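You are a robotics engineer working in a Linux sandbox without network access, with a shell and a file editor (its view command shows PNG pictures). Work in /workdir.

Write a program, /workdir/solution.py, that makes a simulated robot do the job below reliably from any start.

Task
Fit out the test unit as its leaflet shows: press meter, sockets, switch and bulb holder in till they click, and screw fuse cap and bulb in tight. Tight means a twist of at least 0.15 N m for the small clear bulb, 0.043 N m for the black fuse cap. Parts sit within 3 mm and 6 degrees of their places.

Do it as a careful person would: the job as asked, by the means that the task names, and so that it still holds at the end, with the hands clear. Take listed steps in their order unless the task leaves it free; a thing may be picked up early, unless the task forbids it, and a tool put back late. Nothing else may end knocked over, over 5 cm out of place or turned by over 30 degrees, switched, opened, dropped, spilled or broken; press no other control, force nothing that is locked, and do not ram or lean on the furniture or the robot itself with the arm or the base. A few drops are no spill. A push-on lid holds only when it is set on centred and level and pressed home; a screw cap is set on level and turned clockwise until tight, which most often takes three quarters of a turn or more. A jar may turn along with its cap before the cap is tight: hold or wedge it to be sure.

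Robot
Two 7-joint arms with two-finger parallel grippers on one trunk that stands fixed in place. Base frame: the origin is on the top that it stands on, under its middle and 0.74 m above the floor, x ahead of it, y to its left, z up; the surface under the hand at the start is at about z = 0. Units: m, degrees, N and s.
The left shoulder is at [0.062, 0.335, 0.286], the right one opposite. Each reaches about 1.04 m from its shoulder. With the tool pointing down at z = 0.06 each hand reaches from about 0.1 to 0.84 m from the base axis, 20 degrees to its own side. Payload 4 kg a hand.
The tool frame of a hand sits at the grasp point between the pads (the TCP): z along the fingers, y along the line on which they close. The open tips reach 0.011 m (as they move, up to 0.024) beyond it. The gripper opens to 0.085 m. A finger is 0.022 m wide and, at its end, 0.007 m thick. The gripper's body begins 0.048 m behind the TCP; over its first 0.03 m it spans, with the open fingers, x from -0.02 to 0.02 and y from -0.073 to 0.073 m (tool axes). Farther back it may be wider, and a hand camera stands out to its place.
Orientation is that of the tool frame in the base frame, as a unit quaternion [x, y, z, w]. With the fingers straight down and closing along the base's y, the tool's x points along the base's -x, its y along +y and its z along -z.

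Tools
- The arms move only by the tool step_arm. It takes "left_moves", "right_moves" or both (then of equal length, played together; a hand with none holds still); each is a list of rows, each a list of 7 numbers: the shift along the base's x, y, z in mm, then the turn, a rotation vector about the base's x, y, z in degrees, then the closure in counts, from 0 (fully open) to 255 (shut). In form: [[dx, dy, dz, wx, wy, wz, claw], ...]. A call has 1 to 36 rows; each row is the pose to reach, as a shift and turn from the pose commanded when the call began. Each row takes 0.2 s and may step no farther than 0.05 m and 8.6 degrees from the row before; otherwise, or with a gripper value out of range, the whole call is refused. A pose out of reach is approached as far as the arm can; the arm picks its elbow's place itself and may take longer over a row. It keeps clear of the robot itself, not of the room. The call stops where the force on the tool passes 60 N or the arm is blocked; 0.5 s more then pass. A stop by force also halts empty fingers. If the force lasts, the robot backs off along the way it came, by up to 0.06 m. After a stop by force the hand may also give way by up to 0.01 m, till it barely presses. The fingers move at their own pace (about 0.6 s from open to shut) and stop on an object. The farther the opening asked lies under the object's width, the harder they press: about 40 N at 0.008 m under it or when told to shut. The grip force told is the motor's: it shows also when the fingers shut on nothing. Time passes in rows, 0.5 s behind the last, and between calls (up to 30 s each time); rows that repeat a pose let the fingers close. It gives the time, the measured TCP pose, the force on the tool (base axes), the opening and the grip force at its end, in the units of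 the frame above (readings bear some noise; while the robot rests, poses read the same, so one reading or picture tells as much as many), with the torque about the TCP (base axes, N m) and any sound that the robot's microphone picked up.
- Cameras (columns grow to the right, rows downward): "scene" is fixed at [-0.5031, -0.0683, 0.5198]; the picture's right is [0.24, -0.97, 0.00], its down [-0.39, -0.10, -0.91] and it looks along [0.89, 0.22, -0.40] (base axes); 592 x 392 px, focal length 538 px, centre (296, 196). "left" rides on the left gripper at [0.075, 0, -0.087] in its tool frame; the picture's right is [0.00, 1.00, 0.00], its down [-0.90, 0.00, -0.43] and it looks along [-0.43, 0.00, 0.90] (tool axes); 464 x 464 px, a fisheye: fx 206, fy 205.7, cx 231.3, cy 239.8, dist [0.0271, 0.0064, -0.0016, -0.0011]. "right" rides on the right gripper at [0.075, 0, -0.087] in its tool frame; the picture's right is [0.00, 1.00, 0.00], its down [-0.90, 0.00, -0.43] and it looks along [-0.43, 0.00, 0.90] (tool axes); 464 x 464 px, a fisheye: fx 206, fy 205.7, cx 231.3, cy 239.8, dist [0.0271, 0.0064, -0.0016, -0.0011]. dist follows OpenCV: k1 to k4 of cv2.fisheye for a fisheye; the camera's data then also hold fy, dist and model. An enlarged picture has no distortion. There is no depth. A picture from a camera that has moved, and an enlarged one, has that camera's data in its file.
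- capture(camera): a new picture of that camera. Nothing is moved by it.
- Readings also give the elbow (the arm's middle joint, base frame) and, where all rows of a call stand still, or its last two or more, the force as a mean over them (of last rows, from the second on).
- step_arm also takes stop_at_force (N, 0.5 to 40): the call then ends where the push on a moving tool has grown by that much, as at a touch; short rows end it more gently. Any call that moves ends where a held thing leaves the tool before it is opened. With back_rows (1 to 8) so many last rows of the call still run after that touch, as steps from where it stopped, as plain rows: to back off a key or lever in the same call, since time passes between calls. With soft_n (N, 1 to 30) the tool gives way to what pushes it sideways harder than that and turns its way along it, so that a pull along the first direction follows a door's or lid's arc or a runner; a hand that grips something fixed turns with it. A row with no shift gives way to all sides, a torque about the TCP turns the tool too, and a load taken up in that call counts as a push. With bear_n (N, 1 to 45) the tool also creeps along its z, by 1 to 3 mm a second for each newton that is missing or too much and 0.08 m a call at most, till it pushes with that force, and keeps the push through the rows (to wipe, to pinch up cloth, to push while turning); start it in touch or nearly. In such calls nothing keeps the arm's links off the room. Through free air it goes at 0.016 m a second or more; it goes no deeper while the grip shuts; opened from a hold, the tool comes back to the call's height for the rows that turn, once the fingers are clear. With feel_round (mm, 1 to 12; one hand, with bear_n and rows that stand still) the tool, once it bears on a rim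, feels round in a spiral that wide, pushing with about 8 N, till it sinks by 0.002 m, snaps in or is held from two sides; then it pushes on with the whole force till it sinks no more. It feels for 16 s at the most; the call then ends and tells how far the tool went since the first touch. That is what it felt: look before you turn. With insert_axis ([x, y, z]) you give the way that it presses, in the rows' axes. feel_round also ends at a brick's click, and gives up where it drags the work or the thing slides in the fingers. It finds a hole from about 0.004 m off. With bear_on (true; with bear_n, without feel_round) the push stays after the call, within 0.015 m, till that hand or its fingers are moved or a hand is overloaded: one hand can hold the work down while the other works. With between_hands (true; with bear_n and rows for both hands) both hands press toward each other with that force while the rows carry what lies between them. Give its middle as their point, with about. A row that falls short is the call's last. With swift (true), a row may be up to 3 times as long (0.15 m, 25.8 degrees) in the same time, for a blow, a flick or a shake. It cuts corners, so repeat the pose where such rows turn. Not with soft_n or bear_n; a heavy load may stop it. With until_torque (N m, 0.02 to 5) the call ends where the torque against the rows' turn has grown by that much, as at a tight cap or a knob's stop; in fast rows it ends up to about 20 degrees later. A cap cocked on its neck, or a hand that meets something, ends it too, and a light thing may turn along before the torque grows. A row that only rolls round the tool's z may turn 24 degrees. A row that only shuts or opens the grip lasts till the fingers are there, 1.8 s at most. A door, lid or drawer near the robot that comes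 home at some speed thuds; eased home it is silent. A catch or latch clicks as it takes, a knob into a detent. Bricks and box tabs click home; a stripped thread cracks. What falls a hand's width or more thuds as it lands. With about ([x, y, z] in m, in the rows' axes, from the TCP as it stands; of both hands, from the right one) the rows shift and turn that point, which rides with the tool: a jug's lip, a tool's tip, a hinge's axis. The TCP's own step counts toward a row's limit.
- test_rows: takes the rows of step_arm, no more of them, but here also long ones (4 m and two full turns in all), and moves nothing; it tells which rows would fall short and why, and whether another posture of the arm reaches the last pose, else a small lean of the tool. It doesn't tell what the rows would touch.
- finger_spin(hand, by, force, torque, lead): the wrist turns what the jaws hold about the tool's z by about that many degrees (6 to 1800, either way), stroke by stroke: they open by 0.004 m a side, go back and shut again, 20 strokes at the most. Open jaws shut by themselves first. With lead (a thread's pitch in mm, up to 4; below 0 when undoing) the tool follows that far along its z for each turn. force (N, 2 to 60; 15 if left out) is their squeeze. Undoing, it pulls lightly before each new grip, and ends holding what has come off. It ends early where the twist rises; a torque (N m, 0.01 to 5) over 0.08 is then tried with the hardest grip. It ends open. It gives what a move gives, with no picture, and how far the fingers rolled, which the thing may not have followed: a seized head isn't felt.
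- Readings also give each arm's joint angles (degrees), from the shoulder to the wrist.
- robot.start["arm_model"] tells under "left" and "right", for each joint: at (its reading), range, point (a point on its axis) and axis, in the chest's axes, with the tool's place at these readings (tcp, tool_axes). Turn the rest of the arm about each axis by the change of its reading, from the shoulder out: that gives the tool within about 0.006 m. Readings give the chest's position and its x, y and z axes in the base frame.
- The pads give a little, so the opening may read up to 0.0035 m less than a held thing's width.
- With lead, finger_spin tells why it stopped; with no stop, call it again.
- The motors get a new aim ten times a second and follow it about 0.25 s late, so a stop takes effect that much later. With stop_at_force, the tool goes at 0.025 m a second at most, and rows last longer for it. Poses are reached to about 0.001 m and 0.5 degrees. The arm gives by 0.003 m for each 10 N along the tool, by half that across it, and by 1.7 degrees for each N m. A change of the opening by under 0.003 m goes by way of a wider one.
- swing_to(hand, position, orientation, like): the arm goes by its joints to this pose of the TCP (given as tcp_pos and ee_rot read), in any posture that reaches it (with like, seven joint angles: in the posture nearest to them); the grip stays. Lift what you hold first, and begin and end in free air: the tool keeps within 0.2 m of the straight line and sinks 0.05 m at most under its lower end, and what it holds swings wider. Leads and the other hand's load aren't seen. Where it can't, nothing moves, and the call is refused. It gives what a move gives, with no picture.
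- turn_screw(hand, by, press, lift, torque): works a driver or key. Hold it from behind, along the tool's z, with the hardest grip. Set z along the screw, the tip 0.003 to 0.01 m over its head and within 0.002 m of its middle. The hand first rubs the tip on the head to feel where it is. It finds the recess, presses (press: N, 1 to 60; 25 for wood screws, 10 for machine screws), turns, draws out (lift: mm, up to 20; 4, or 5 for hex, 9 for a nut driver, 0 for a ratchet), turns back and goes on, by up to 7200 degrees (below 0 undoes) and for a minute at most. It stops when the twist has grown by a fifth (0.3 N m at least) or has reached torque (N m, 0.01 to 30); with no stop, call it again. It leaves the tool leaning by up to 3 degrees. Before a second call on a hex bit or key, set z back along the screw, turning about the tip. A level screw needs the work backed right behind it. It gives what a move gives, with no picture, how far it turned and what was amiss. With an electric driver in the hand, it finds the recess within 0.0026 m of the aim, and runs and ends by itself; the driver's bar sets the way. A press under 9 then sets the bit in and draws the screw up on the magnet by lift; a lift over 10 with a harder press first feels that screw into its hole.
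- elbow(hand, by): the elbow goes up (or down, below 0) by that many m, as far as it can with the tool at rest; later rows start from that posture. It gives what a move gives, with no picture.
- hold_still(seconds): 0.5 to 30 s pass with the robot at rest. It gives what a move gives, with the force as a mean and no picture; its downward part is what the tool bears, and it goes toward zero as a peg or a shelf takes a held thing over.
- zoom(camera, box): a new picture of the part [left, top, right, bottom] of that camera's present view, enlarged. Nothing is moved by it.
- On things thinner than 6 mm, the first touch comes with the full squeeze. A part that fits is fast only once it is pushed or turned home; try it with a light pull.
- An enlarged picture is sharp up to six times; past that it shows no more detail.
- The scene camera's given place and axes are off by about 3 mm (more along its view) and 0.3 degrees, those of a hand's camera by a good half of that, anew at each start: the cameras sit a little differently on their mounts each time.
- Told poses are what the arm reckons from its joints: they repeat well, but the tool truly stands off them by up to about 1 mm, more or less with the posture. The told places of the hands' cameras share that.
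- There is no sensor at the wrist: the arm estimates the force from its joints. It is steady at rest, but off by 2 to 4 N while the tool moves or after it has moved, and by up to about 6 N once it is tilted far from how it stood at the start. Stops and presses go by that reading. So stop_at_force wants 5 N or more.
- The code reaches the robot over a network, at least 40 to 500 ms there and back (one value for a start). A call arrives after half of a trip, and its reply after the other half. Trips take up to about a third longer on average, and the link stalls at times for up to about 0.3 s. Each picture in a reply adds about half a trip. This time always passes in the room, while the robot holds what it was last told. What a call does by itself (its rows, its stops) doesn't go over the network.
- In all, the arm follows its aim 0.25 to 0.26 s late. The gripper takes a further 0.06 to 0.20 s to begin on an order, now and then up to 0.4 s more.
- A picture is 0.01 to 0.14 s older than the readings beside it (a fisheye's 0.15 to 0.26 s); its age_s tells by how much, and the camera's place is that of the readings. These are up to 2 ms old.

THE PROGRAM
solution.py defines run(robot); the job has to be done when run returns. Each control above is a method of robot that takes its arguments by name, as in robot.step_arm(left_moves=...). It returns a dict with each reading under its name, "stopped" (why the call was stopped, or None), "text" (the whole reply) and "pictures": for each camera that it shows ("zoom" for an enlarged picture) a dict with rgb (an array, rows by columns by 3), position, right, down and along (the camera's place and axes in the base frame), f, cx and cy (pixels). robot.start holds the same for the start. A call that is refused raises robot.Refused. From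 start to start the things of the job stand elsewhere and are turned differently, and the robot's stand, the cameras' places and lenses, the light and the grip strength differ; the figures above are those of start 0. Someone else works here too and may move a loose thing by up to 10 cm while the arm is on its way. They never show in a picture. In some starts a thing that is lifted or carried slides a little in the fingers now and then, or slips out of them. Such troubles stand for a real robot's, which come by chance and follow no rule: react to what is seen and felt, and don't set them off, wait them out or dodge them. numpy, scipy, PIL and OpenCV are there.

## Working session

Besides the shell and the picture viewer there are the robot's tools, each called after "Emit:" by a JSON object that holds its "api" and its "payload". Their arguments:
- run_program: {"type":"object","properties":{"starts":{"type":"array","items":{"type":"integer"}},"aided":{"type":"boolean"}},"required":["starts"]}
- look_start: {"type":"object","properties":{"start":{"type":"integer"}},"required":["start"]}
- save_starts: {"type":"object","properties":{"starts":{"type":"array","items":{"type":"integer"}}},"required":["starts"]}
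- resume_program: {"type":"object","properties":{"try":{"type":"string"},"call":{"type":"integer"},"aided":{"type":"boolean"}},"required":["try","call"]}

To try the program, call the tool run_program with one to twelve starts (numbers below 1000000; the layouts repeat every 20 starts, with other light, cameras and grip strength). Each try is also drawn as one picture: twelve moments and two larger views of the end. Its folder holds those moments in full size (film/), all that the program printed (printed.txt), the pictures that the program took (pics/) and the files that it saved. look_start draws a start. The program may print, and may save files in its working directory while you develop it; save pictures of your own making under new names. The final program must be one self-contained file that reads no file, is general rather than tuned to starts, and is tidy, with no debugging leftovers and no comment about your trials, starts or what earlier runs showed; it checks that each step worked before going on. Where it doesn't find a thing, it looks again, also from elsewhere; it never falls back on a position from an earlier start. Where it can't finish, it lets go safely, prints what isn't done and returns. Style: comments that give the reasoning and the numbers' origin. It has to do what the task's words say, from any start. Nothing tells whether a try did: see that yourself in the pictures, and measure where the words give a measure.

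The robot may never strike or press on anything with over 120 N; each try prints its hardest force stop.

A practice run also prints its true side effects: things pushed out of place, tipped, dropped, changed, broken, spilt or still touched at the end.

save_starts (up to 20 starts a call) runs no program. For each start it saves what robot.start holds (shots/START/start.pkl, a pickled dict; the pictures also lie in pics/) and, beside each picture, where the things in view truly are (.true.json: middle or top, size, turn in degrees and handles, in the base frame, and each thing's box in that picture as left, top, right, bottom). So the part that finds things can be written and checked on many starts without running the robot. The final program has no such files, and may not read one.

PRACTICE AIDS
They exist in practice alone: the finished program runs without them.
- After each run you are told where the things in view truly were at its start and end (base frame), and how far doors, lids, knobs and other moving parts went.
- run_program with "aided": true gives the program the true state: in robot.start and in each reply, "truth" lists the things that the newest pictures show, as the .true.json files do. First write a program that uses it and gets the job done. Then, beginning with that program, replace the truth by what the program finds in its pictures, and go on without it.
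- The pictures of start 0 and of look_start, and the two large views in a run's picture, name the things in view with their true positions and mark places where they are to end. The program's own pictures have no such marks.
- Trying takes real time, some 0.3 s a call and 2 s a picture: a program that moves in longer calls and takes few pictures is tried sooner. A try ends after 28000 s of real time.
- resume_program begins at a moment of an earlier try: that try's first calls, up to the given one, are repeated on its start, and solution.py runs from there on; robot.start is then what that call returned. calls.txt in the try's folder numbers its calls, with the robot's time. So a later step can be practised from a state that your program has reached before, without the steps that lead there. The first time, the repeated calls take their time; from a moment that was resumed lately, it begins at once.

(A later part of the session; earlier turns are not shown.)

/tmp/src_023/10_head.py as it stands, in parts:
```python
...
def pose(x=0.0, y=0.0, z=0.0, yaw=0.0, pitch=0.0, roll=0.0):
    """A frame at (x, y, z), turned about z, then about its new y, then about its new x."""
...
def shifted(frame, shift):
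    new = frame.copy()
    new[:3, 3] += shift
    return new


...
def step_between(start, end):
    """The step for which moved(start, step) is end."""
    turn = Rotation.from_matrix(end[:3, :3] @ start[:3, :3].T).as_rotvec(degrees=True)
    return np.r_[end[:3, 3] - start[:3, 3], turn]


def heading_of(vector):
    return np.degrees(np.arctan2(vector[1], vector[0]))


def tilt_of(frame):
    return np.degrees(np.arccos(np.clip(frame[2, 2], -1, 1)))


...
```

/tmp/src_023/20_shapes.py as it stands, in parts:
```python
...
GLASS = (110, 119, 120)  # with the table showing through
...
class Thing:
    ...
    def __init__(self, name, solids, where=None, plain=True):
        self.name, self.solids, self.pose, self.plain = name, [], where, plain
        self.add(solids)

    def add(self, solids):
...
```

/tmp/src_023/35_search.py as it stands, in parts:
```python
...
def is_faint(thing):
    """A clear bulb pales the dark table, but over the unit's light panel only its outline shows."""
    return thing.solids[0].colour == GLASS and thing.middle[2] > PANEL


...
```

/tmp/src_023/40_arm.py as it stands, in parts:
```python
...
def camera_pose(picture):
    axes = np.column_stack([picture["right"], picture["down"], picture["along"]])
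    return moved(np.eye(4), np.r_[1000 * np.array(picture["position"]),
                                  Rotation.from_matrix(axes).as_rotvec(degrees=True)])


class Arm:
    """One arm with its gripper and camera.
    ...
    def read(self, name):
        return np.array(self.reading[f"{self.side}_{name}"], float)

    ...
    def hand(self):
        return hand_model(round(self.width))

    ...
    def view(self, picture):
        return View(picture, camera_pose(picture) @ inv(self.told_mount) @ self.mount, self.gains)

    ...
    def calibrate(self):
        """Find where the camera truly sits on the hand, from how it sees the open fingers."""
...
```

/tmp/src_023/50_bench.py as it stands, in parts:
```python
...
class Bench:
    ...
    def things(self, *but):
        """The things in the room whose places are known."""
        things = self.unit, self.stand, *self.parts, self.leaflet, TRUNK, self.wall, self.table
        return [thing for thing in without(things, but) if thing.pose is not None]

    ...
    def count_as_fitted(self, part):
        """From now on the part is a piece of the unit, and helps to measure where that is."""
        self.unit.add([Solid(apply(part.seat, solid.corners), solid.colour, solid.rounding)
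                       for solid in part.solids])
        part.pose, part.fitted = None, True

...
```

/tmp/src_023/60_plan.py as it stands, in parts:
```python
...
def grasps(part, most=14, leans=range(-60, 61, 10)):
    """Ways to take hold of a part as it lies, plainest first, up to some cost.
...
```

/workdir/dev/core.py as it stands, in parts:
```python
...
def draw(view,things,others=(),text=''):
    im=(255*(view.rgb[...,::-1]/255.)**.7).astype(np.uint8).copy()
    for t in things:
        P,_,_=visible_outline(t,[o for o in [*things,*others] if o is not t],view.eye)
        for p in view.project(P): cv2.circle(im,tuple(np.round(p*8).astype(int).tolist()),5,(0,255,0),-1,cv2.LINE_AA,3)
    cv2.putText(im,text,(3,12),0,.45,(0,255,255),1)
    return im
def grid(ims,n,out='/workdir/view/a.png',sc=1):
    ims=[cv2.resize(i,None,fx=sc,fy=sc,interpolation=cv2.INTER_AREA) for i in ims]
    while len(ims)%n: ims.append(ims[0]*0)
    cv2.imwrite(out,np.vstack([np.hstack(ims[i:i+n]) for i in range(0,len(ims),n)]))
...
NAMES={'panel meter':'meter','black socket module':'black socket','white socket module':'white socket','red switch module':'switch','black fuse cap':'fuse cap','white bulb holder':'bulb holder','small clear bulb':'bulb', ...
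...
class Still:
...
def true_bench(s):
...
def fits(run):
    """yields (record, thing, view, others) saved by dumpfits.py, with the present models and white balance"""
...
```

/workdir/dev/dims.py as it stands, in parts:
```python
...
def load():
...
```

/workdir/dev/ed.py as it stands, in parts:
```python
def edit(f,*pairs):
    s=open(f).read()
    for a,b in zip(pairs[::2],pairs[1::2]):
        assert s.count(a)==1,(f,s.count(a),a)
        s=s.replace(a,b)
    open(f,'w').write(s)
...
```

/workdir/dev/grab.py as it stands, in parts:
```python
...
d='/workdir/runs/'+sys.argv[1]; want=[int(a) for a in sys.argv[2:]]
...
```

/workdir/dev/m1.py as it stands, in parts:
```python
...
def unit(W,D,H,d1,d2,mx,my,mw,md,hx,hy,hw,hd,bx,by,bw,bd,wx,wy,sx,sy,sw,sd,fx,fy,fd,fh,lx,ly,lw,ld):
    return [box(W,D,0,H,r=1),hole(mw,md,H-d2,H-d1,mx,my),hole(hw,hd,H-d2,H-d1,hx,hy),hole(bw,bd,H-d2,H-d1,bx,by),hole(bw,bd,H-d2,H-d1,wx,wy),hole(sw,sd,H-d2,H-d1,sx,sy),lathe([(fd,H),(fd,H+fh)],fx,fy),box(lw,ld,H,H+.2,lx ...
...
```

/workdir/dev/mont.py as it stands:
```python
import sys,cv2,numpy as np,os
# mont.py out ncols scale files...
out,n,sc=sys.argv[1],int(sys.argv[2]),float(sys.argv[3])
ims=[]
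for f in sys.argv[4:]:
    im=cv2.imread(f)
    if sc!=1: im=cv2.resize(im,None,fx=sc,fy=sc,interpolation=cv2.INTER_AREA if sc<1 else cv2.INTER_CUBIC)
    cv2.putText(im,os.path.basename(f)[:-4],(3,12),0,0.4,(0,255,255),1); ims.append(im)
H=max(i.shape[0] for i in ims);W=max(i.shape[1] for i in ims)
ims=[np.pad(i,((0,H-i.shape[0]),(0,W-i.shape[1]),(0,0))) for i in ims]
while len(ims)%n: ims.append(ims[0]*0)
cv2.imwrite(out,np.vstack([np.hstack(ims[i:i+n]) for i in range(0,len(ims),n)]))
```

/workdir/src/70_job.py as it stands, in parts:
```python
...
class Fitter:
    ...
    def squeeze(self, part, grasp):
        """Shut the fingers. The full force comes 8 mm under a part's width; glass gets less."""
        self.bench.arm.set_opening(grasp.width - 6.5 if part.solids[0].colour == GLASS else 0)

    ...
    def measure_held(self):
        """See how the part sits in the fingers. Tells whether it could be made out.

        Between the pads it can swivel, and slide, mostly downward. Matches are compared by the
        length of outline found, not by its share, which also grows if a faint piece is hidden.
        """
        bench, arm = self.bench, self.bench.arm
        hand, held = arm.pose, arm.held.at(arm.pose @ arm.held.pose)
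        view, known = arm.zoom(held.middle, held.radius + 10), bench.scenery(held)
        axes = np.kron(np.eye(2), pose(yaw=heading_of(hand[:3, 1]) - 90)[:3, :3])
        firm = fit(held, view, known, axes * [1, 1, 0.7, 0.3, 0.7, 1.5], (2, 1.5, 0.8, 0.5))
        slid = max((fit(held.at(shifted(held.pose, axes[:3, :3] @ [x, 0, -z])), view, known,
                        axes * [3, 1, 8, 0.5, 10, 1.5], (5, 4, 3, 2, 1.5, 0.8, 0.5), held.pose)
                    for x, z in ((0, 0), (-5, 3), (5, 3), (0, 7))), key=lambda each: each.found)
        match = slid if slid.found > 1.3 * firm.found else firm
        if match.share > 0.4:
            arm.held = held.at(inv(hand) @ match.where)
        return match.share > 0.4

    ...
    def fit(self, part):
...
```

Emit:
{"api": "run_program", "payload": {"starts": [199,219,239,225,245,212], "aided": true}}

```text
start 199: the program ran to its end; ended at 827 s after 305 calls; force stops 0; side effects: none; picture: runs/025_start199/film.png
truly, at the start (base frame, m): panel meter middle [0.156, 0.147, 0.015], turned 116.0 degrees; black socket module middle [0.227, 0.289, 0.015], turned 148.0 degrees; white socket module middle [0.474, 0.289, 0.015], turned 62.0 degrees; red switch module middle [0.095, -0.029, 0.013], turned -63.0 degrees; black fuse cap middle [0.128, -0.243, 0.017], turned 128.0 degrees; white bulb holder middle [0.275, -0.083, 0.019], turned 113.0 degrees; small clear bulb middle [0.246, -0.283, 0.037], turned -83.0 degrees; test unit leaflet middle [0.455, -0.121, 0.133], turned -136.0 degrees; bulb stand middle [0.175, -0.136, 0.013], turned -135.0 degrees
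truly, at the end (base frame, m): panel meter middle [0.355, 0.081, 0.051], turned -135.0 degrees; black socket module middle [0.317, 0.139, 0.051], turned -135.0 degrees; white socket module middle [0.276, 0.098, 0.051], turned 45.0 degrees; red switch module middle [0.24, 0.062, 0.055], turned -135.0 degrees; black fuse cap middle [0.213, 0.035, 0.057], turned 105.0 degrees; white bulb holder middle [0.276, 0.004, 0.063], turned 135.0 degrees; small clear bulb middle [0.276, 0.004, 0.097], turned 20.0 degrees; test unit leaflet middle [0.455, -0.121, 0.133], turned -136.0 degrees
bulb holder: it has slid in the fingers
All parts are fitted.

start 219: the program ran to its end; ended at 936 s after 406 calls; force stops 0; side effects: none; picture: runs/025_start219/film.png
truly, at the start (base frame, m): panel meter middle [0.156, 0.147, 0.015], turned 116.0 degrees; black socket module middle [0.227, 0.289, 0.015], turned 148.0 degrees; white socket module middle [0.474, 0.289, 0.015], turned 62.0 degrees; red switch module middle [0.095, -0.029, 0.013], turned -63.0 degrees; black fuse cap middle [0.128, -0.243, 0.017], turned 128.0 degrees; white bulb holder middle [0.275, -0.083, 0.019], turned 113.0 degrees; small clear bulb middle [0.246, -0.283, 0.037], turned -83.0 degrees; test unit leaflet middle [0.455, -0.121, 0.133], turned -136.0 degrees; bulb stand middle [0.175, -0.136, 0.013], turned -135.0 degrees
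truly, at the end (base frame, m): panel meter middle [0.355, 0.081, 0.051], turned -135.0 degrees; black socket module middle [0.317, 0.139, 0.051], turned -135.0 degrees; white socket module middle [0.276, 0.098, 0.051], turned -134.0 degrees; red switch module middle [0.241, 0.062, 0.055], turned -135.0 degrees; black fuse cap middle [0.213, 0.035, 0.057], turned 179.0 degrees; white bulb holder middle [0.276, 0.004, 0.063], turned 136.0 degrees; small clear bulb middle [0.276, 0.004, 0.097], turned 12.0 degrees; test unit leaflet middle [0.455, -0.121, 0.133], turned -136.0 degrees
white socket: the hand was stopped on its way (stopped in row 10 (left hand): the held thing left the tool; the commanded pose is now the measured one)
white socket: it slipped out of the fingers
white socket: it has slid in the fingers
switch: the hand was stopped on its way (stopped in row 11 (left hand): the held thing left the tool; the commanded pose is now the measured one)
All parts are fitted.

start 239: the program ran to its end; ended at 716 s after 309 calls; force stops 0; side effects: none; picture: runs/025_start239/film.png
truly, at the start (base frame, m): panel meter middle [0.156, 0.147, 0.015], turned 116.0 degrees; black socket module middle [0.227, 0.289, 0.015], turned 148.0 degrees; white socket module middle [0.474, 0.289, 0.015], turned 62.0 degrees; red switch module middle [0.095, -0.029, 0.013], turned -63.0 degrees; black fuse cap middle [0.128, -0.243, 0.017], turned 128.0 degrees; white bulb holder middle [0.275, -0.083, 0.019], turned 113.0 degrees; small clear bulb middle [0.246, -0.283, 0.037], turned -83.0 degrees; test unit leaflet middle [0.456, -0.121, 0.133], turned -136.0 degrees; bulb stand middle [0.175, -0.136, 0.013], turned -135.0 degrees
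truly, at the end (base frame, m): panel meter middle [0.355, 0.081, 0.051], turned -135.0 degrees; black socket module middle [0.317, 0.139, 0.051], turned -135.0 degrees; white socket module middle [0.276, 0.098, 0.051], turned 45.0 degrees; red switch module middle [0.24, 0.062, 0.055], turned 46.0 degrees; black fuse cap middle [0.213, 0.035, 0.057], turned 94.0 degrees; white bulb holder middle [0.276, 0.004, 0.063], turned 135.0 degrees; small clear bulb middle [0.276, 0.004, 0.097], turned 21.0 degrees; test unit leaflet middle [0.456, -0.121, 0.133], turned -136.0 degrees
switch: the hand was stopped on its way (stopped in row 7 (left hand): the held thing left the tool; the commanded pose is now the measured one)
All parts are fitted.

start 225: the program ran to its end; ended at 843 s after 332 calls; force stops 0; side effects: none; picture: runs/025_start225/film.png
truly, at the start (base frame, m): panel meter middle [0.409, 0.279, 0.015], turned -118.0 degrees; black socket module middle [0.272, 0.326, 0.015], turned -109.0 degrees; white socket module middle [0.237, 0.26, 0.015], turned -103.0 degrees; red switch module middle [0.456, 0.089, 0.013], turned 140.0 degrees; black fuse cap middle [0.24, 0.077, 0.017], turned -46.0 degrees; white bulb holder middle [0.464, -0.261, 0.019], turned -134.0 degrees; small clear bulb middle [0.406, -0.046, 0.019], turned -99.0 degrees; bulb stand middle [0.42, -0.123, 0.013], turned -90.0 degrees; test unit leaflet middle [0.597, 0.053, 0.133], turned -86.0 degrees
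truly, at the end (base frame, m): panel meter middle [0.394, 0.158, 0.051], turned -90.0 degrees; black socket module middle [0.326, 0.172, 0.051], turned -90.0 degrees; white socket module middle [0.326, 0.114, 0.051], turned -90.0 degrees; red switch module middle [0.326, 0.064, 0.055], turned 89.0 degrees; black fuse cap middle [0.326, 0.025, 0.057], turned 16.0 degrees; white bulb holder middle [0.392, 0.048, 0.063], turned -90.0 degrees; small clear bulb middle [0.392, 0.048, 0.097], turned -103.0 degrees; test unit leaflet middle [0.597, 0.053, 0.133], turned -86.0 degrees; bulb stand middle [0.419, -0.124, 0.013], turned -91.0 degrees
bulb: it slipped out of the fingers
All parts are fitted.

start 245: the program ran to its end; ended at 874 s after 292 calls; force stops 0; side effects: none; picture: runs/025_start245/film.png
truly, at the start (base frame, m): panel meter middle [0.409, 0.279, 0.015], turned -118.0 degrees; black socket module middle [0.272, 0.326, 0.015], turned -109.0 degrees; white socket module middle [0.237, 0.26, 0.015], turned -103.0 degrees; red switch module middle [0.456, 0.089, 0.013], turned 140.0 degrees; black fuse cap middle [0.24, 0.077, 0.017], turned -46.0 degrees; white bulb holder middle [0.464, -0.261, 0.019], turned -134.0 degrees; small clear bulb middle [0.406, -0.046, 0.019], turned -99.0 degrees; test unit leaflet middle [0.597, 0.053, 0.133], turned -86.0 degrees; bulb stand middle [0.42, -0.123, 0.013], turned -90.0 degrees
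truly, at the end (base frame, m): panel meter middle [0.394, 0.158, 0.051], turned -90.0 degrees; black socket module middle [0.326, 0.172, 0.051], turned -90.0 degrees; white socket module middle [0.326, 0.114, 0.051], turned -90.0 degrees; red switch module middle [0.326, 0.064, 0.055], turned -90.0 degrees; black fuse cap middle [0.326, 0.025, 0.057], turned 15.0 degrees; white bulb holder middle [0.392, 0.048, 0.063], turned -90.0 degrees; small clear bulb middle [0.392, 0.048, 0.097], turned -149.0 degrees; test unit leaflet middle [0.597, 0.053, 0.133], turned -86.0 degrees; bulb stand middle [0.419, -0.121, 0.013], turned -91.0 degrees
All parts are fitted.

start 212: the program ran to its end; ended at 1023 s after 350 calls; force stops 0; side effects: none; picture: runs/025_start212/film.png
truly, at the start (base frame, m): panel meter middle [0.544, 0.302, 0.015], turned 107.0 degrees; black socket module middle [0.275, 0.307, 0.015], turned 96.0 degrees; white socket module middle [0.326, 0.367, 0.015], turned -166.0 degrees; red switch module middle [0.142, 0.204, 0.013], turned -16.0 degrees; black fuse cap middle [0.108, -0.203, 0.017], turned 50.0 degrees; white bulb holder middle [0.211, 0.181, 0.019], turned -58.0 degrees; small clear bulb middle [0.135, -0.01, 0.037], turned 147.0 degrees; test unit leaflet middle [0.474, -0.097, 0.133], turned -136.0 degrees; bulb stand middle [0.21, -0.101, 0.013], turned -135.0 degrees
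truly, at the end (base frame, m): panel meter middle [0.39, 0.116, 0.051], turned -135.0 degrees; black socket module middle [0.352, 0.174, 0.051], turned 45.0 degrees; white socket module middle [0.311, 0.133, 0.051], turned -135.0 degrees; red switch module middle [0.276, 0.098, 0.055], turned 46.0 degrees; black fuse cap middle [0.248, 0.07, 0.057], turned 46.0 degrees; white bulb holder middle [0.311, 0.04, 0.063], turned -135.0 degrees; small clear bulb middle [0.311, 0.04, 0.097], turned 178.0 degrees; test unit leaflet middle [0.474, -0.097, 0.133], turned -136.0 degrees; bulb stand middle [0.21, -0.101, 0.013], turned -135.0 degrees
meter: it is no longer where it was seen
white socket: the hand was stopped on its way (stopped in row 10 (left hand): the held thing left the tool; the commanded pose is now the measured one)
All parts are fitted.
```

```bash
cd /workdir && cp dev/solution_023.py solution.py; for r in runs/025_* runs/020_* runs/022_*; do echo "== $r"; awk '/MOVE bulb (left|right)/{p=1} /MOVE (meter|black|white|switch|fuse|bulb holder)/{p=0} p' $r/log.txt | grep -E "MOVE|held|SETBACK" | sed -E 's/(MOVE bulb [a-z]+ -> [a-z]+).*/\1/' | cut -c1-190; done | head -130
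```

```text
== runs/025_start199
236 t578 MOVE bulb left -> stand
247 t610   held [ 0.4 -0.9 -0.1 -0.2  0.1 -0. ] True [231, 0.74, 229, 0.74, 229, 0.74, 229, 0.74, 229, 0.74] true[-1. -1.  0.] tilt 1
257 t625 MOVE bulb left -> unit
267 t649   held [-0.4 -0.8 -0.5 -0.2  0.3  0.1] True [251, 0.82, 254, 0.83, 255, 0.84, 256, 0.84, 255, 0.84] true[-1. -1.  0.] tilt 1
== runs/025_start212
303 t816 MOVE bulb right -> unit
312 t844   held [ 0.3  0.2 -0.1  0.  -0.2  0.1] True [222, 0.69, 221, 0.69, 221, 0.69, 221, 0.69, 220, 0.69] true[1. 1. 0.] tilt 0
== runs/025_start219
338 t705 MOVE bulb left -> stand
348 t728   held [-0.4 -0.5 -0.4  0.3 -0.3 -0.1] True [263, 0.85, 269, 0.86, 268, 0.86, 269, 0.86, 268, 0.86] true[ 1. -1. -0.] tilt 0
358 t743 MOVE bulb left -> unit
368 t763   held [ 0.4  0.3 -0.2 -0.1  0.2 -0. ] True [275, 0.88, 272, 0.86, 272, 0.86, 272, 0.86, 272, 0.86] true[ 1. -1.  0.] tilt 0
== runs/025_start225
212 t453 MOVE bulb right -> table
219 t489   . step_arm r 7  [384.3 -45.4  87.6] F [0.4 0.1 1. ] w 20.0 0.1 q [ 22  33 -10 113 -22  33 -27] stopped in row 7 (right hand): the held thing left the tool; the commanded pose is n
219 t489 SETBACK it slipped out of the fingers
233 t523 MOVE bulb right -> table
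244 t570   held [-0.2  0.5  0.6 -0.1 -0.6 -0.5] True [206, 0.67, 206, 0.69, 206, 0.69, 206, 0.69, 206, 0.69] true[ 0. -1.  1.] tilt 78
254 t595 MOVE bulb left -> stand
270 t639   held [-1.2 -0.7 -0.1 -0.   0.2 -0.1] True [132, 0.45, 144, 0.48, 96, 0.32, 144, 0.48, 145, 0.49] true[-2. -1.  1.] tilt 3
283 t657 MOVE bulb left -> unit
294 t676   held [ 1.  -0.  -0.2 -0.2  0.1  0. ] True [244, 0.77, 236, 0.74, 236, 0.74, 236, 0.74, 236, 0.74] true[-0. -0.  1.] tilt 1
== runs/025_start239
238 t487 MOVE bulb left -> stand
253 t519   held [-1.   0.2 -0.3  0.5 -0.1 -0.1] True [227, 0.73, 223, 0.71, 78, 0.25, 223, 0.71, 226, 0.72] true[ 1. -1. -0.] tilt 1
263 t532 MOVE bulb left -> unit
271 t549   held [ 0.3 -0.4 -0.9  0.6  0.5 -0.1] True [252, 0.79, 277, 0.87, 277, 0.87, 277, 0.87, 277, 0.87] true[ 1. -0. -0.] tilt 2
== runs/025_start245
197 t526 MOVE bulb right -> table
208 t579   held [ 1.9  0.2 -0.2 -0.1 -0.5 -0.4] True [224, 0.73, 223, 0.72, 223, 0.72, 223, 0.72, 223, 0.72] true[ 1. -1.  1.] tilt 78
218 t599 MOVE bulb left -> stand
234 t643   held [-0.2  1.1 -0.2 -0.   0.4  0. ] True [155, 0.52, 139, 0.47, 109, 0.36, 141, 0.48, 89, 0.3] true[-1.  0. -0.] tilt 1
246 t664 MOVE bulb left -> unit
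254 t686   held [ 0.6 -0.1  0.5  0.1  0.1  0.1] True [249, 0.79, 250, 0.79, 250, 0.79, 250, 0.79, 250, 0.79] true[-1.  1. -1.] tilt 0
== runs/020_start140
221 t471 MOVE bulb right -> unit
232 t490   held [1.3 0.5 0.  0.3 0.1 0. ] True [172, 0.54, 190, 0.61, 190, 0.61, 190, 0.61, 190, 0.61] true[-0.  1.  1.] tilt 2
== runs/020_start143
279 t620 MOVE bulb right -> unit
291 t650   held [ 0.4 -0.3 -0.1 -0.1 -0.   0. ] True [211, 0.67, 208, 0.67, 208, 0.67, 208, 0.67, 208, 0.67] true[1. 0. 1.] tilt 0
== runs/020_start145
282 t608 MOVE bulb right -> table
289 t639 SETBACK it slipped out of the fingers
300 t654 MOVE bulb right -> stand
315 t687   held [-1.8  1.7 -0.  -0.  -0.3  0.1] True [143, 0.49, 162, 0.55, 91, 0.29, 160, 0.55, 72, 0.24] true[ 2. -0. -1.] tilt 2
328 t709 MOVE bulb right -> unit
336 t730   held [ 1.9 -0.2  0.  -0.   0.5 -0.1] True [225, 0.7, 221, 0.69, 221, 0.69, 221, 0.69, 221, 0.69] true[ 0. -0.  0.] tilt 1
== runs/020_start147
223 t467 MOVE bulb right -> unit
235 t499   held [-0.9  0.  -0.9 -0.  -0.1 -0.1] True [193, 0.61, 197, 0.62, 116, 0.37, 197, 0.62, 120, 0.39] true[ 1. -0.  0.] tilt 0
== runs/020_start148
216 t469 MOVE bulb right -> unit
225 t488   held [ 1.6  0.9 -0.9 -0.4  0.4  0. ] True [165, 0.54, 189, 0.63, 189, 0.63, 189, 0.63, 189, 0.63] true[ 1.  1. -1.] tilt 1
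== runs/020_start152
280 t614 MOVE bulb right -> unit
291 t636   held [-0.6 -0.7  0.   0.2 -0.3  0.1] True [191, 0.62, 189, 0.61, 137, 0.45, 189, 0.61, 189, 0.61] true[1. 1. 0.] tilt 1
== runs/020_start153
211 t468 MOVE bulb right -> unit
220 t490   held [ 0.3  0.7  0.3  0.2  0.  -0. ] True [192, 0.63, 193, 0.63, 193, 0.63, 193, 0.63, 193, 0.63] true[-1.  1. -0.] tilt 0
== runs/020_start154
263 t564 MOVE bulb left -> unit
272 t583   held [-0.  -0.  -0.3  0.1  0.1  0.1] True [240, 0.75, 238, 0.74, 240, 0.75, 240, 0.75, 241, 0.75] true[ 1. -1. -0.] tilt 1
== runs/020_start155
235 t515 MOVE bulb left -> unit
246 t534   held [ 0.   0.3 -0.4  0.1  0.4 -0. ] True [220, 0.71, 220, 0.71, 220, 0.71, 221, 0.71, 221, 0.71] true[ 1. -1. -2.] tilt 1
== runs/020_start156
183 t443 MOVE bulb right -> unit
192 t464   held [ 1.  -0.6  0.1  0.   0.1  0. ] True [203, 0.66, 203, 0.66, 203, 0.66, 203, 0.66, 203, 0.66] true[ 0. -0.  0.] tilt 0
== runs/020_start158
330 t818 MOVE bulb right -> unit
341 t844   held [-0.   0.1 -0.1 -0.  -0.1 -0.1] True [130, 0.43, 123, 0.41, 116, 0.39, 121, 0.4, 123, 0.41] true[ 2. -0.  0.] tilt 6
== runs/020_start159
220 t472 MOVE bulb left -> stand
232 t502   held [ 0.   0.9 -0.1  0.3  0.  -0.1] True [230, 0.75, 220, 0.72, 220, 0.72, 220, 0.72, 221, 0.72] true[ 1.  1. -0.] tilt 1
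242 t516 MOVE bulb left -> unit
250 t534   held [ 0.4  0.5 -0.4  0.1  0.4  0. ] True [226, 0.73, 225, 0.73, 225, 0.73, 225, 0.73, 225, 0.73] true[ 1. -0. -1.] tilt 0
293 t704 SETBACK it doesn't show in its seat
327 t785 SETBACK it was not found
383 t916 SETBACK it was not found
451 t1090 SETBACK it was not found
524 t1271 SETBACK it was not found
583 t1423 SETBACK it was not found
583 t1423 SETBACK the bulb could not be fitted
== runs/022_start160
207 t510 MOVE bulb right -> unit
216 t541 SETBACK let fall on purpose
232 t601 MOVE bulb left -> stand
247 t655   held [0. 0. 0. 0. 0. 0.] False [74, 0.25, 91, 0.31, 69, 0.23, 71, 0.23, 63, 0.21] true[ 8. 11.  8.] tilt 65
264 t700 MOVE bulb left -> table
280 t760   held [-0.2  2.2 -0.1  0.1  0.2  0.7] True [158, 0.68, 160, 0.7, 135, 0.59, 156, 0.68, 157, 0.68] true[2. 3. 1.] tilt 88
290 t778 MOVE bulb left -> stand
301 t805   held [ 1.   0.7  0.2  0.1  0.4 -0.1] True [161, 0.54, 158, 0.53, 156, 0.52, 157, 0.53, 107, 0.34] true[ 0.  1. -1.] tilt 1
374 t1005 MOVE bulb right -> unit
382 t1026   held [-0.1 -1.4 -0.5  0.4  0.   0.2] True [203, 0.65, 206, 0.66, 122, 0.39, 206, 0.66, 116, 0.37] true[ 0. -0. -0.] tilt 1
== runs/022_start162
190 t445 MOVE bulb right -> unit
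199 t474 SETBACK let fall on purpose
210 t498 MOVE bulb right -> stand
222 t524   held [ 0.1 -0.3 -1.2  0.1  0.3  0.1] True [188, 0.62, 178, 0.59, 159, 0.51, 179, 0.59, 104, 0.34] true[-0.  1.  1.] tilt 1
== runs/022_start163
205 t466 MOVE bulb right -> unit
213 t494 SETBACK let fall on purpose
223 t507 MOVE bulb left -> stand
239 t558   held [0. 0. 0. 0. 0. 0.] False [108, 0.36, 92, 0.31, 91, 0.3, 92, 0.31, 119, 0.39] true[-0. -1. -2.] tilt 7
243 t567   . step_arm l 4 {'bear_n': 8, 'feel_round': 3, 'insert_axis': [0, 0, -1]} [206.5 -45.5  70.7] F [-0.9 -1.5  0.5] w 43.3 18.9 q [ 60  48  19  96 -41  73 -19] the left tool went sinc
257 t602 MOVE bulb left -> unit
267 t650   held [ 7.3  1.  -1.1 -1.   7.7  1.3] True [163, 0.51, 270, 0.84, 268, 0.83, 268, 0.83, 272, 0.84] true[ 1. -0.  1.] tilt 8
267 t650 SETBACK it has slid in the fingers
269 t653   held [-0.3 -0.1 -0.2 -0.3 -0.1  0.1] True [245, 0.76, 243, 0.75, 243, 0.75, 243, 0.75, 243, 0.75] true[ 1. -1.  0.] tilt 1
315 t792 SETBACK there is no clear way for the hand
345 t880 MOVE bulb right -> unit
356 t902   held [ 1.5  0.1 -0.7 -0.1  0.1 -0. ] True [185, 0.62, 190, 0.64, 190, 0.64, 190, 0.64, 190, 0.64] true[ 0.  0. -1.] tilt 0
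== runs/022_start166
202 t559 MOVE bulb right -> unit
214 t605 SETBACK let fall on purpose
229 t659 MOVE bulb right -> stand
238 t703   held [ 1.7  0.5  0.9 -0.1  0.4  0. ] True [120, 0.41, 110, 0.47, 105, 0.45, 113, 0.48, 73, 0.25] true[ 0.  0. -0.] tilt 0
249 t722 MOVE bulb right -> unit
258 t752   held [ 0.8  0.7  0.  -0.3  0.   0.1] True [201, 0.65, 204, 0.66, 204, 0.66, 204, 0.66, 205, 0.67] true[-0.  0.  0.] tilt 1
== runs/022_start167
229 t496 MOVE bulb right -> unit
241 t535 SETBACK let fall on purpose
252 t570 MOVE bulb right -> stand
262 t616   held [ 1.1  0.9 -1.3  0.2 -0.1 -0.1] True [136, 0.47, 150, 0.52, 151, 0.52, 150, 0.52, 94, 0.31] true[-2. -1. -2.] tilt 2
272 t632 MOVE bulb right -> unit
281 t659   held [-0.2  0.5  0.   0.1 -0.1  0. ] True [187, 0.61, 186, 0.61, 124, 0.41, 186, 0.61, 186, 0.61] true[-1.  1. -0.] tilt 1
== runs/022_start169
192 t456 MOVE bulb left -> stand
208 t489   held [ 0.1 -0.9  0.2  0.  -0.1 -0.1] True [197, 0.66, 196, 0.65, 196, 0.65, 196, 0.65, 196, 0.65] true[-0. -1.  1.] tilt 1
```

```bash
cd /workdir && export OMP_NUM_THREADS=1 OPENBLAS_NUM_THREADS=1; ls /tmp/fits_* | tr '\n' ' '; df -h /tmp | tail -1; (python dev/dumpfits.py 020_start158 025_start225 025_start239 & python dev/dumpfits.py 022_start163 020_start140 025_start199; wait)
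```

```text
/tmp/fits_015_start58.pkl /tmp/fits_017_start29.pkl /tmp/fits_017_start30.pkl /tmp/fits_017_start45.pkl /tmp/fits_017_start48.pkl /tmp/fits_017_start54.pkl /tmp/fits_017_start59.pkl /tmp/fits_017_start63.pkl /tmp/fits_018_start81.pkl /tmp/fits_018_start82.pkl /tmp/fits_018_start83.pkl /tmp/fits_018_start84.pkl /tmp/fits_018_start87.pkl /tmp/fits_018_start89.pkl /tmp/fits_018_start91.pkl /tmp/fits_018_start93.pkl /tmp/fits_018_start95.pkl /tmp/fits_018_start96.pkl /tmp/fits_018_start97.pkl /tmp/fits_018_start98.pkl /tmp/fits_020_start140.pkl /tmp/fits_020_start143.pkl /tmp/fits_020_start145.pkl /tmp/fits_020_start147.pkl /tmp/fits_020_start148.pkl /tmp/fits_020_start152.pkl /tmp/fits_020_start153.pkl /tmp/fits_020_start154.pkl /tmp/fits_020_start155.pkl /tmp/fits_020_start156.pkl /tmp/fits_020_start158.pkl /tmp/fits_020_start159.pkl /dev/vda        252G   16G   66G  20% /
020_start158 115
022_start163 116
020_start140 93
025_start225 118
025_start199 121
025_start239 114
```

Emit:
{"api": "save_starts", "payload": {"starts": [199]}}

```text
shots/199: start.pkl, pics/000_scene.true.json, pics/000_right.true.json, pics/000_left.true.json
```

```bash
cd /workdir && export OMP_NUM_THREADS=1 OPENBLAS_NUM_THREADS=1; cat > /tmp/h1.py <<'E'
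exec(open('/workdir/dev/core.py').read())
def both(held,hand,view,known,roll):
    axes = np.kron(np.eye(2), pose(yaw=heading_of(hand[:3, 1]) - 90)[:3, :3])
    firm = fit(held, view, known, axes * [1, 1, 0.7, 0.3, 0.7, 1.5], (2, 1.5, 0.8, 0.5))
    slid = max((fit(held.at(shifted(held.pose, axes[:3, :3] @ [x, 0, -z])), view, known,
                    axes * [3, 1, 8, roll, 10, 1.5], (5, 4, 3, 2, 1.5, 0.8, 0.5), held.pose)
                for x, z in ((0, 0), (-5, 3), (5, 3), (0, 7))), key=lambda each: each.found)
    return firm,slid
def show(m,hand): return '%d/%.2f tilt %.1f %s'%(m.found,m.share,tilt_of(m.where),(inv(hand)@m.where)[:3,3].round(1))
ims=[]
# unaided 199
def pic(n):
    c=json.load(open(f'runs/024_start199/pics/{n}_zoom.json')); c['rgb']=cv2.imread(f'runs/024_start199/pics/{n}_zoom.png')[...,::-1]; return c
b=true_bench(199); o=Still(199); arm=Arm(o,'left'); b.arms[1]=arm
for p in b.parts[:6]: b.count_as_fitted(p)
def at(c,w):
    T=camera_pose(c)@inv(arm.told_mount); arm.reading=dict(arm.reading,left_tcp_pos=T[:3,3]/1000,left_ee_rot=Rotation.from_matrix(T[:3,:3]).as_quat(),left_gripper_width=w/1000); return T
c=pic('003'); at(c,85.2); arm.zoom=lambda *a: arm.view(c); arm.calibrate(); print(step_between(arm.told_mount,arm.mount))
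bulb=b.parts[6]; g=next(grasps(bulb,4,[0])); bulb.pose=None
for n in (293,317,349):
    c=pic(n); hand=at(c,43); held=bulb.at(hand@inv(g.hold)); v=arm.view(c); known=b.things()+[arm.hand.at(hand)]
    f,s=both(held,hand,v,known,.5); _,r=both(held,hand,v,known,10)
    print(n,'|',show(f,hand),'|',show(s,hand),'|',show(r,hand)); ims+=[draw(v,[held.at(m.where)],known) for m in (f,s,r)]
grid(ims,3)
for f in sorted(glob.glob('/tmp/fits_02*')):
  run=f[10:-4]
  for n,g in itertools.groupby((x for x in fits(run) if x[0]['who']=='measure_held' and x[1].name=='bulb'),key=lambda x:x[0]['n']):
    e,t,v,o=next(g)
    u=[x for x in o if x.name=='unit'][0]; o=[b.unit.at(u.pose)]+[x for x in o if x.name not in('unit',*[p.name for p in b.parts])]
    T=[d for d in e['truth'] or () if NAMES.get(d['name'])==t.name]; hand=e['hand']
    f,s=both(t,hand,v,o,.5); _,r=both(t,hand,v,o,10)
    print(run[2:3],run[-3:],n,'true',T and T[0]['tilt'],'|',show(f,hand),'|',show(s,hand),'|',show(r,hand),flush=True)
E
python /tmp/h1.py
```

```text
[-1.02  0.7   2.9  -0.    0.   -0.  ]
293 | 103/0.35 tilt 0.7 [ 0.6 -0.  61.3] | 141/0.47 tilt 6.6 [-1.9  3.3 61.3] | 260/0.84 tilt 6.3 [ 0.7  5.5 60.5]
317 | 111/0.37 tilt 0.6 [ 0.4 -0.1 62.7] | 70/0.23 tilt 0.7 [ 2.7  2.5 60.2] | 261/0.85 tilt 8.3 [ 2.6  6.7 62. ]
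349 | 124/0.42 tilt 0.0 [-1.1 -0.2 62.4] | 130/0.44 tilt 0.1 [-0.9 -0.1 62.2] | 230/0.75 tilt 9.2 [-7.4  4.9 61.5]
0 140 232 true 2 | 199/0.63 tilt 0.4 [ 1.2  0.4 63.9] | 212/0.68 tilt 0.9 [ 1.2 -0.1 63.7] | 217/0.70 tilt 1.4 [ 1.2 -0.4 63.6]
0 143 291 true 0 | 227/0.72 tilt 0.5 [ 0.4 -0.3 63.2] | 225/0.72 tilt 0.5 [ 0.5 -0.2 63.1] | 225/0.72 tilt 0.5 [ 0.5 -0.2 63.1]
0 145 315 true 2 | 163/0.56 tilt 0.4 [41.6  1.7 39.4] | 179/0.61 tilt 1.2 [41.1  2.2 40. ] | 178/0.60 tilt 1.7 [41.6  3.  39.4]
0 145 336 true 1 | 225/0.70 tilt 0.6 [ 1.4 -0.2 62.9] | 223/0.70 tilt 0.7 [ 1.6 -0.2 62.9] | 227/0.71 tilt 0.7 [ 1.6 -0.2 62.9]
0 147 235 true 0 | 205/0.64 tilt 0.3 [-0.8  0.  62.7] | 207/0.65 tilt 0.4 [-0.7  0.  62.5] | 207/0.65 tilt 0.5 [-0.7  0.1 62.5]
0 148 225 true 1 | 158/0.52 tilt 0.3 [ 0.5  0.8 62.8] | 185/0.61 tilt 0.9 [ 0.9  1.2 62.2] | 186/0.62 tilt 1.4 [ 1.   1.6 62.2]
0 152 291 true 1 | 207/0.67 tilt 0.3 [-0.9 -0.7 63.3] | 206/0.67 tilt 0.4 [-1.  -0.8 63.3] | 208/0.67 tilt 0.6 [-1.  -0.9 63.3]
0 153 220 true 0 | 204/0.66 tilt 0.2 [ 0.8  0.7 62.8] | 207/0.67 tilt 0.3 [ 0.7  0.6 62.8] | 206/0.67 tilt 0.4 [ 0.7  0.5 62.9]
0 154 272 true 1 | 284/0.88 tilt 0.4 [-0.1 -0.1 62.4] | 285/0.89 tilt 0.5 [-0.1 -0.1 62.3] | 287/0.89 tilt 0.6 [-0.1 -0.2 62.3]
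0 155 246 true 1 | 260/0.84 tilt 0.2 [-0.5  0.3 63.2] | 258/0.83 tilt 0.3 [-0.4  0.3 63.1] | 260/0.84 tilt 0.4 [-0.4  0.2 63.1]
0 156 192 true 0 | 209/0.68 tilt 0.3 [ 0.4 -0.6 62.7] | 209/0.68 tilt 0.4 [ 0.5 -0.6 62.6] | 210/0.68 tilt 0.4 [ 0.5 -0.6 62.6]
0 158 341 true 6 | 127/0.42 tilt 0.1 [-0.3  0.1 62.8] | 130/0.43 tilt 1.7 [ 1.2  0.4 62.8] | 201/0.67 tilt 5.8 [-0.3  5.1 62.4]
0 159 232 true 1 | 228/0.74 tilt 0.4 [ 8.1  0.9 62.3] | 227/0.74 tilt 0.6 [ 8.1  0.8 62.3] | 226/0.73 tilt 0.9 [ 8.1  0.6 62.3]
0 159 250 true 0 | 265/0.86 tilt 0.3 [ 0.6  0.5 62.2] | 263/0.85 tilt 0.5 [ 0.7  0.5 62.1] | 262/0.85 tilt 0.5 [ 0.7  0.4 62.1]
2 163 239 true 7 | 105/0.35 tilt 0.1 [26.9 -0.  61.3] | 114/0.38 tilt 6.9 [25.1  3.1 66.4] | 203/0.68 tilt 6.7 [26.9  5.6 62.1]
2 163 267 true 8 | 161/0.50 tilt 0.3 [ 0.7  0.  63. ] | 265/0.82 tilt 7.7 [ 7.2  1.1 62.5] | 272/0.84 tilt 7.7 [ 7.2  1.3 62.4]
2 163 269 true 1 | 241/0.75 tilt 0.6 [ 6.8  0.9 62.4] | 240/0.75 tilt 0.8 [ 6.8  1.  62.3] | 242/0.75 tilt 1.0 [ 6.8  1.1 62.4]
2 163 356 true 0 | 185/0.62 tilt 0.3 [ 1.3  0.1 63.4] | 187/0.63 tilt 0.3 [ 1.5  0.2 63.1] | 185/0.62 tilt 0.4 [ 1.5  0.2 63.1]
5 199 247 true 1 | 232/0.75 tilt 0.2 [ 8.6 -1.  62.1] | 232/0.75 tilt 0.2 [ 8.6 -0.9 62. ] | 232/0.75 tilt 0.3 [ 8.6 -0.9 62. ]
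5 199 267 true 1 | 248/0.81 tilt 0.7 [ 0.2 -0.8 62.5] | 249/0.82 tilt 1.0 [ 0.2 -0.7 62.4] | 250/0.82 tilt 1.1 [ 0.2 -0.6 62.4]
5 225 244 true 78 | 203/0.67 tilt 77.9 [-11.9   0.5  26. ] | 207/0.69 tilt 78.5 [-12.2   0.5  25.9] | 208/0.68 tilt 78.5 [-12.2   0.5  25.9]
5 225 270 true 3 | 134/0.45 tilt 0.4 [-25.3  -0.7  56.4] | 142/0.48 tilt 1.0 [-24.9   0.2  57. ] | 203/0.69 tilt 3.5 [-24.4   2.4  56.8]
5 225 294 true 1 | 245/0.77 tilt 0.2 [ 0.5 -0.  63.3] | 239/0.75 tilt 0.3 [ 0.7  0.1 63.1] | 240/0.75 tilt 0.4 [ 0.7  0.1 63.1]
5 239 253 true 1 | 230/0.74 tilt 0.3 [ 7.4  0.2 61. ] | 236/0.76 tilt 0.7 [ 7.3 -0.1 61. ] | 239/0.76 tilt 1.2 [ 7.3 -0.4 61. ]
5 239 271 true 2 | 208/0.65 tilt 0.5 [ 0.2 -0.3 61.8] | 225/0.71 tilt 1.0 [ 0.4 -0.6 61.7] | 237/0.74 tilt 1.6 [ 0.5 -0.9 61.8]
```

View /workdir/view/a.png

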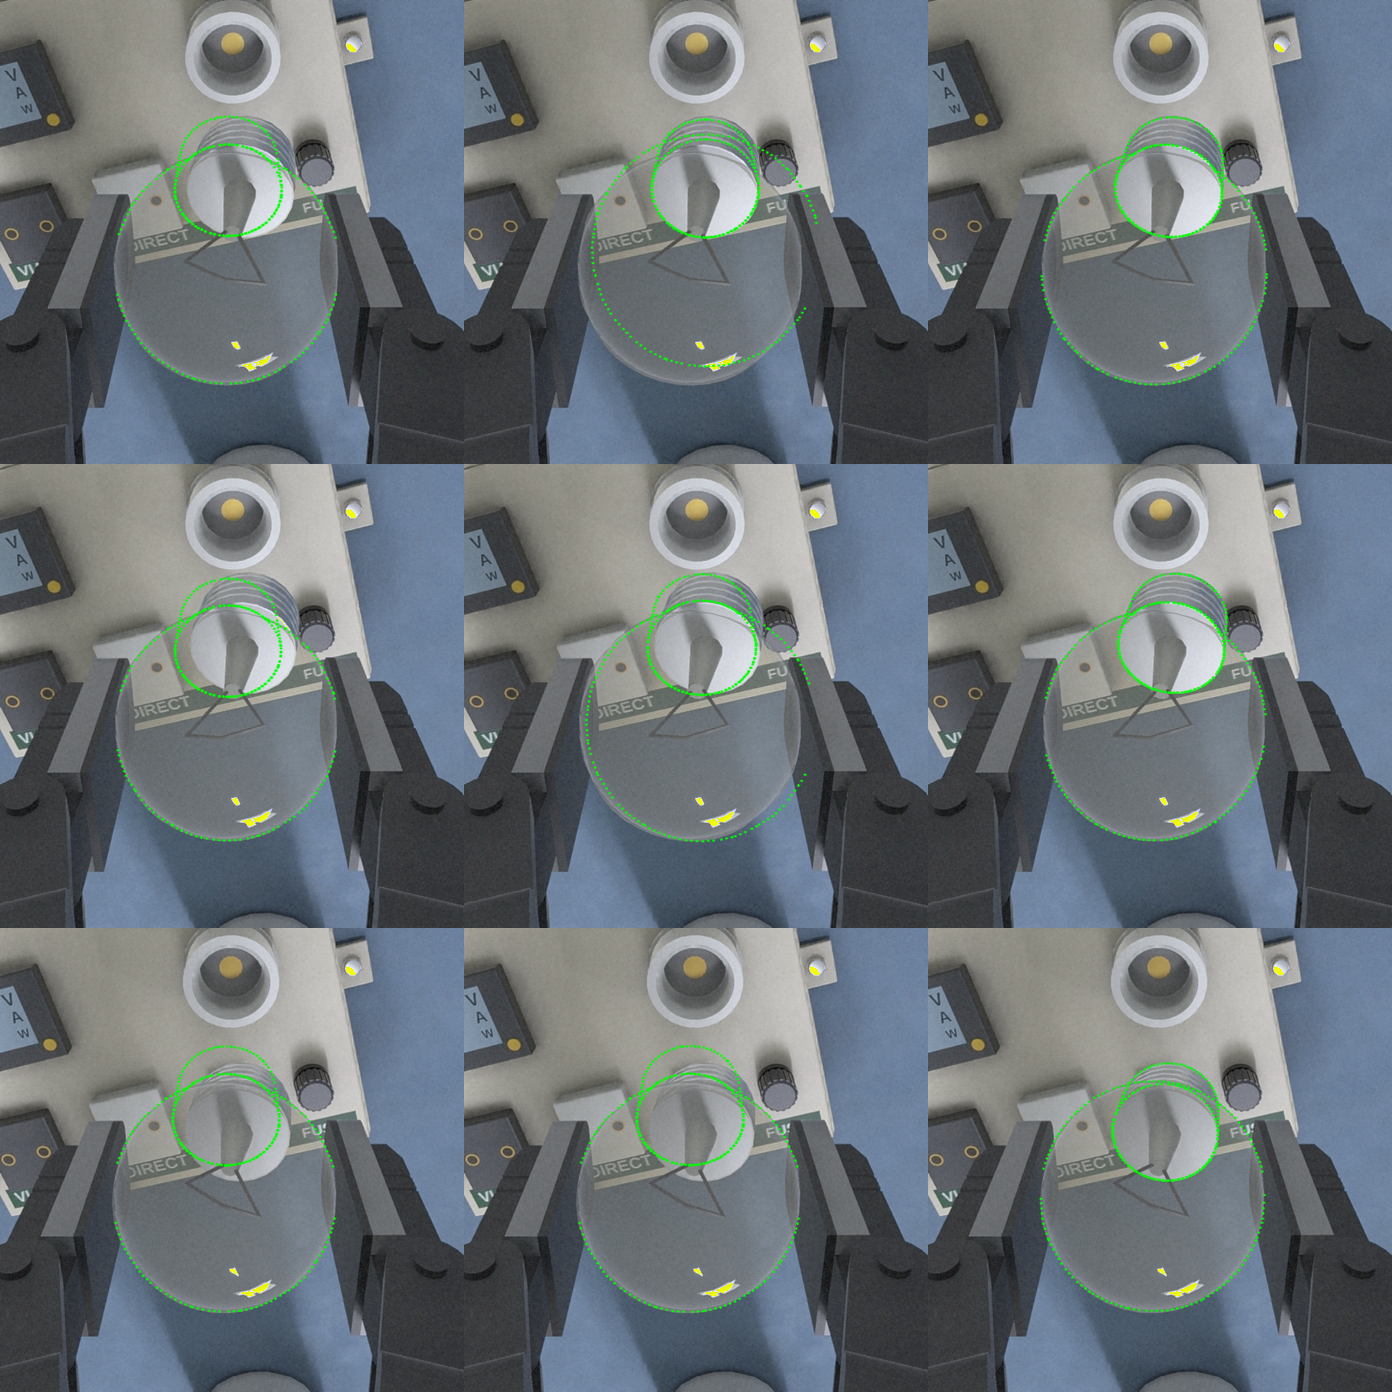

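```bash
cd /workdir/src && python - <<'E'
exec(open('../dev/ed.py').read())
edit('20_shapes.py','''        self.name, self.solids, self.pose, self.plain = name, [], where, plain
''','''        self.name, self.solids, self.pose, self.plain = name, [], where, plain
        self.has_globe = solids[0].colour == GLASS
''')
edit('35_search.py','return thing.solids[0].colour == GLASS and','return thing.has_globe and')
edit('70_job.py','if part.solids[0].colour == GLASS else 0','if part.has_globe else 0',
'''        Between the pads it can swivel, and slide, mostly downward. Matches are compared by the
        length of outline found, not by its share, which also grows if a faint piece is hidden.
''','''        Between the pads it can swivel, and slide, mostly downward; a globe can also roll from side
        to side. Matches are compared by the length of outline found, not by its share, which also
        grows if a faint piece is hidden.
''',
'''        slid = max((fit(held.at(shifted(held.pose, axes[:3, :3] @ [x, 0, -z])), view, known,
                        axes * [3, 1, 8, 0.5, 10, 1.5], (5, 4, 3, 2, 1.5, 0.8, 0.5), held.pose)
''','''        loose = axes * [3, 1, 8, 10 if held.has_globe else 0.5, 10, 1.5]
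        slid = max((fit(held.at(shifted(held.pose, axes[:3, :3] @ [x, 0, -z])), view, known,
                        loose, (5, 4, 3, 2, 1.5, 0.8, 0.5), held.pose)
''')
E
cd /workdir; grep -n "has_globe" src/*.py; p=runs/024_start212/pics; ls $p | grep png | tail -64 | tr '\n' ' '; sed -n 290,385p runs/024_start212/calls.txt | awk '{printf "%s %s %s; ",$1,$2,$4}'
```

```text
src/20_shapes.py:112:        self.has_globe = solids[0].colour == GLASS
src/35_search.py:11:    return thing.has_globe and thing.middle[2] > PANEL
src/70_job.py:18:        self.bench.arm.set_opening(grasp.width - 6.5 if part.has_globe else 0)
src/70_job.py:61:        loose = axes * [3, 1, 8, 10 if held.has_globe else 0.5, 10, 1.5]
234_zoom.png 235_zoom.png 265_zoom.png 266_zoom.png 268_zoom.png 269_zoom.png 270_left.png 277_zoom.png 279_zoom.png 283_zoom.png 285_zoom.png 292_zoom.png 293_zoom.png 294_right.png 296_zoom.png 298_zoom.png 302_zoom.png 303_zoom.png 310_zoom.png 311_zoom.png 313_zoom.png 314_zoom.png 315_right.png 318_zoom.png 320_zoom.png 321_zoom.png 328_right.png 329_zoom.png 331_zoom.png 333_zoom.png 334_zoom.png 335_right.png 336_zoom.png 341_zoom.png 344_zoom.png 350_right.png 351_zoom.png 353_zoom.png 355_zoom.png 356_zoom.png 358_right.png 361_zoom.png 363_zoom.png 365_zoom.png 370_zoom.png 381_zoom.png 384_zoom.png 385_zoom.png 386_right.png 394_zoom.png 396_zoom.png 403_zoom.png 404_zoom.png 411_zoom.png 412_zoom.png 414_zoom.png 415_left.png 418_zoom.png 420_zoom.png 422_zoom.png 426_zoom.png 427_zoom.png 465_zoom.png 466_zoom.png 290 742.3 zoom; 291 742.9 capture; 292 743.7 zoom; 293 767.1 step_arm; 294 770.4 step_arm; 295 773.6 step_arm; 296 774.0 zoom; 297 779.5 step_arm; 298 780.9 step_arm; 299 781.3 zoom; 300 783.2 step_arm; 301 785.8 step_arm; 302 787.2 step_arm; 303 790.7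 step_arm; 304 793.4 step_arm; 305 793.7 capture; 306 794.7 zoom; 307 798.8 step_arm; 308 799.1 zoom; 309 802.8 step_arm; 310 803.1 zoom; 311 813.0 zoom; 312 813.5 capture; 313 825.6 step_arm; 314 827.9 step_arm; 315 828.2 zoom; 316 832.5 step_arm; 317 832.9 zoom; 318 834.2 step_arm; 319 834.5 zoom; 320 836.4 step_arm; 321 838.9 step_arm; 322 842.4 step_arm; 323 845.0 step_arm; 324 845.4 zoom; 325 847.8 step_arm; 326 852.3 step_arm; 327 853.7 step_arm; 328 856.0 step_arm; 329 859.5 step_arm; 330 861.3 elbow; 331 864.5 step_arm; 332 867.8 step_arm; 333 869.8 step_arm; 334 870.2 zoom; 335 874.3 step_arm; 336 876.1 elbow; 337 876.5 zoom; 338 885.4 zoom; 339 886.0 capture; 340 892.0 step_arm; 341 893.2 step_arm; 342 896.8 swing_to; 343 901.0 swing_to; 344 902.5 step_arm; 345 905.9 step_arm; 346 906.2 zoom; 347 909.7 step_arm; 348 910.0 zoom; 349 911.9 step_arm; 350 914.0 step_arm; 351 917.4 step_arm; 352 920.6 step_arm; 353 924.6 step_arm; 354 927.0 step_arm; 355 927.4 zoom; 356 928.2 zoom; 357 930.9 step_arm; 358 936.0 step_arm; 359 937.4 step_arm; 360 940.1 step_arm; 361 943.6 step_arm; 362 947.2 step_arm; 363 947.5 zoom; 364 950.3 zoom; 365 950.9 zoom; 366 951.5 capture; 367 954.3 step_arm; 368 956.6 step_arm; 369 956.9 zoom; 370 961.8 step_arm; 371 962.1 zoom; 372 963.4 step_arm; 373 963.8 zoom; 374 965.5 step_arm; 375 968.1 step_arm; 376 970.6 step_arm; 377 970.9 zoom; 378 972.0 zoom; 379 974.8 step_arm; 380 978.7 step_arm; 381 985.3 finger_spin; 382 986.8 step_arm; 383 992.0 step_arm; 384 993.5 step_arm; 385 1002.1 finger_spin; 
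```

```bash
cd /workdir && p=runs/024_start212/pics; python dev/mont.py view/a.png 6 0.6 $p/{310,311,313,314,318,320,321,329,331,333,336,341,344,351,353,355,361,363,365,370,381,394,396,403}_zoom.png
```

```text
(no output)
```

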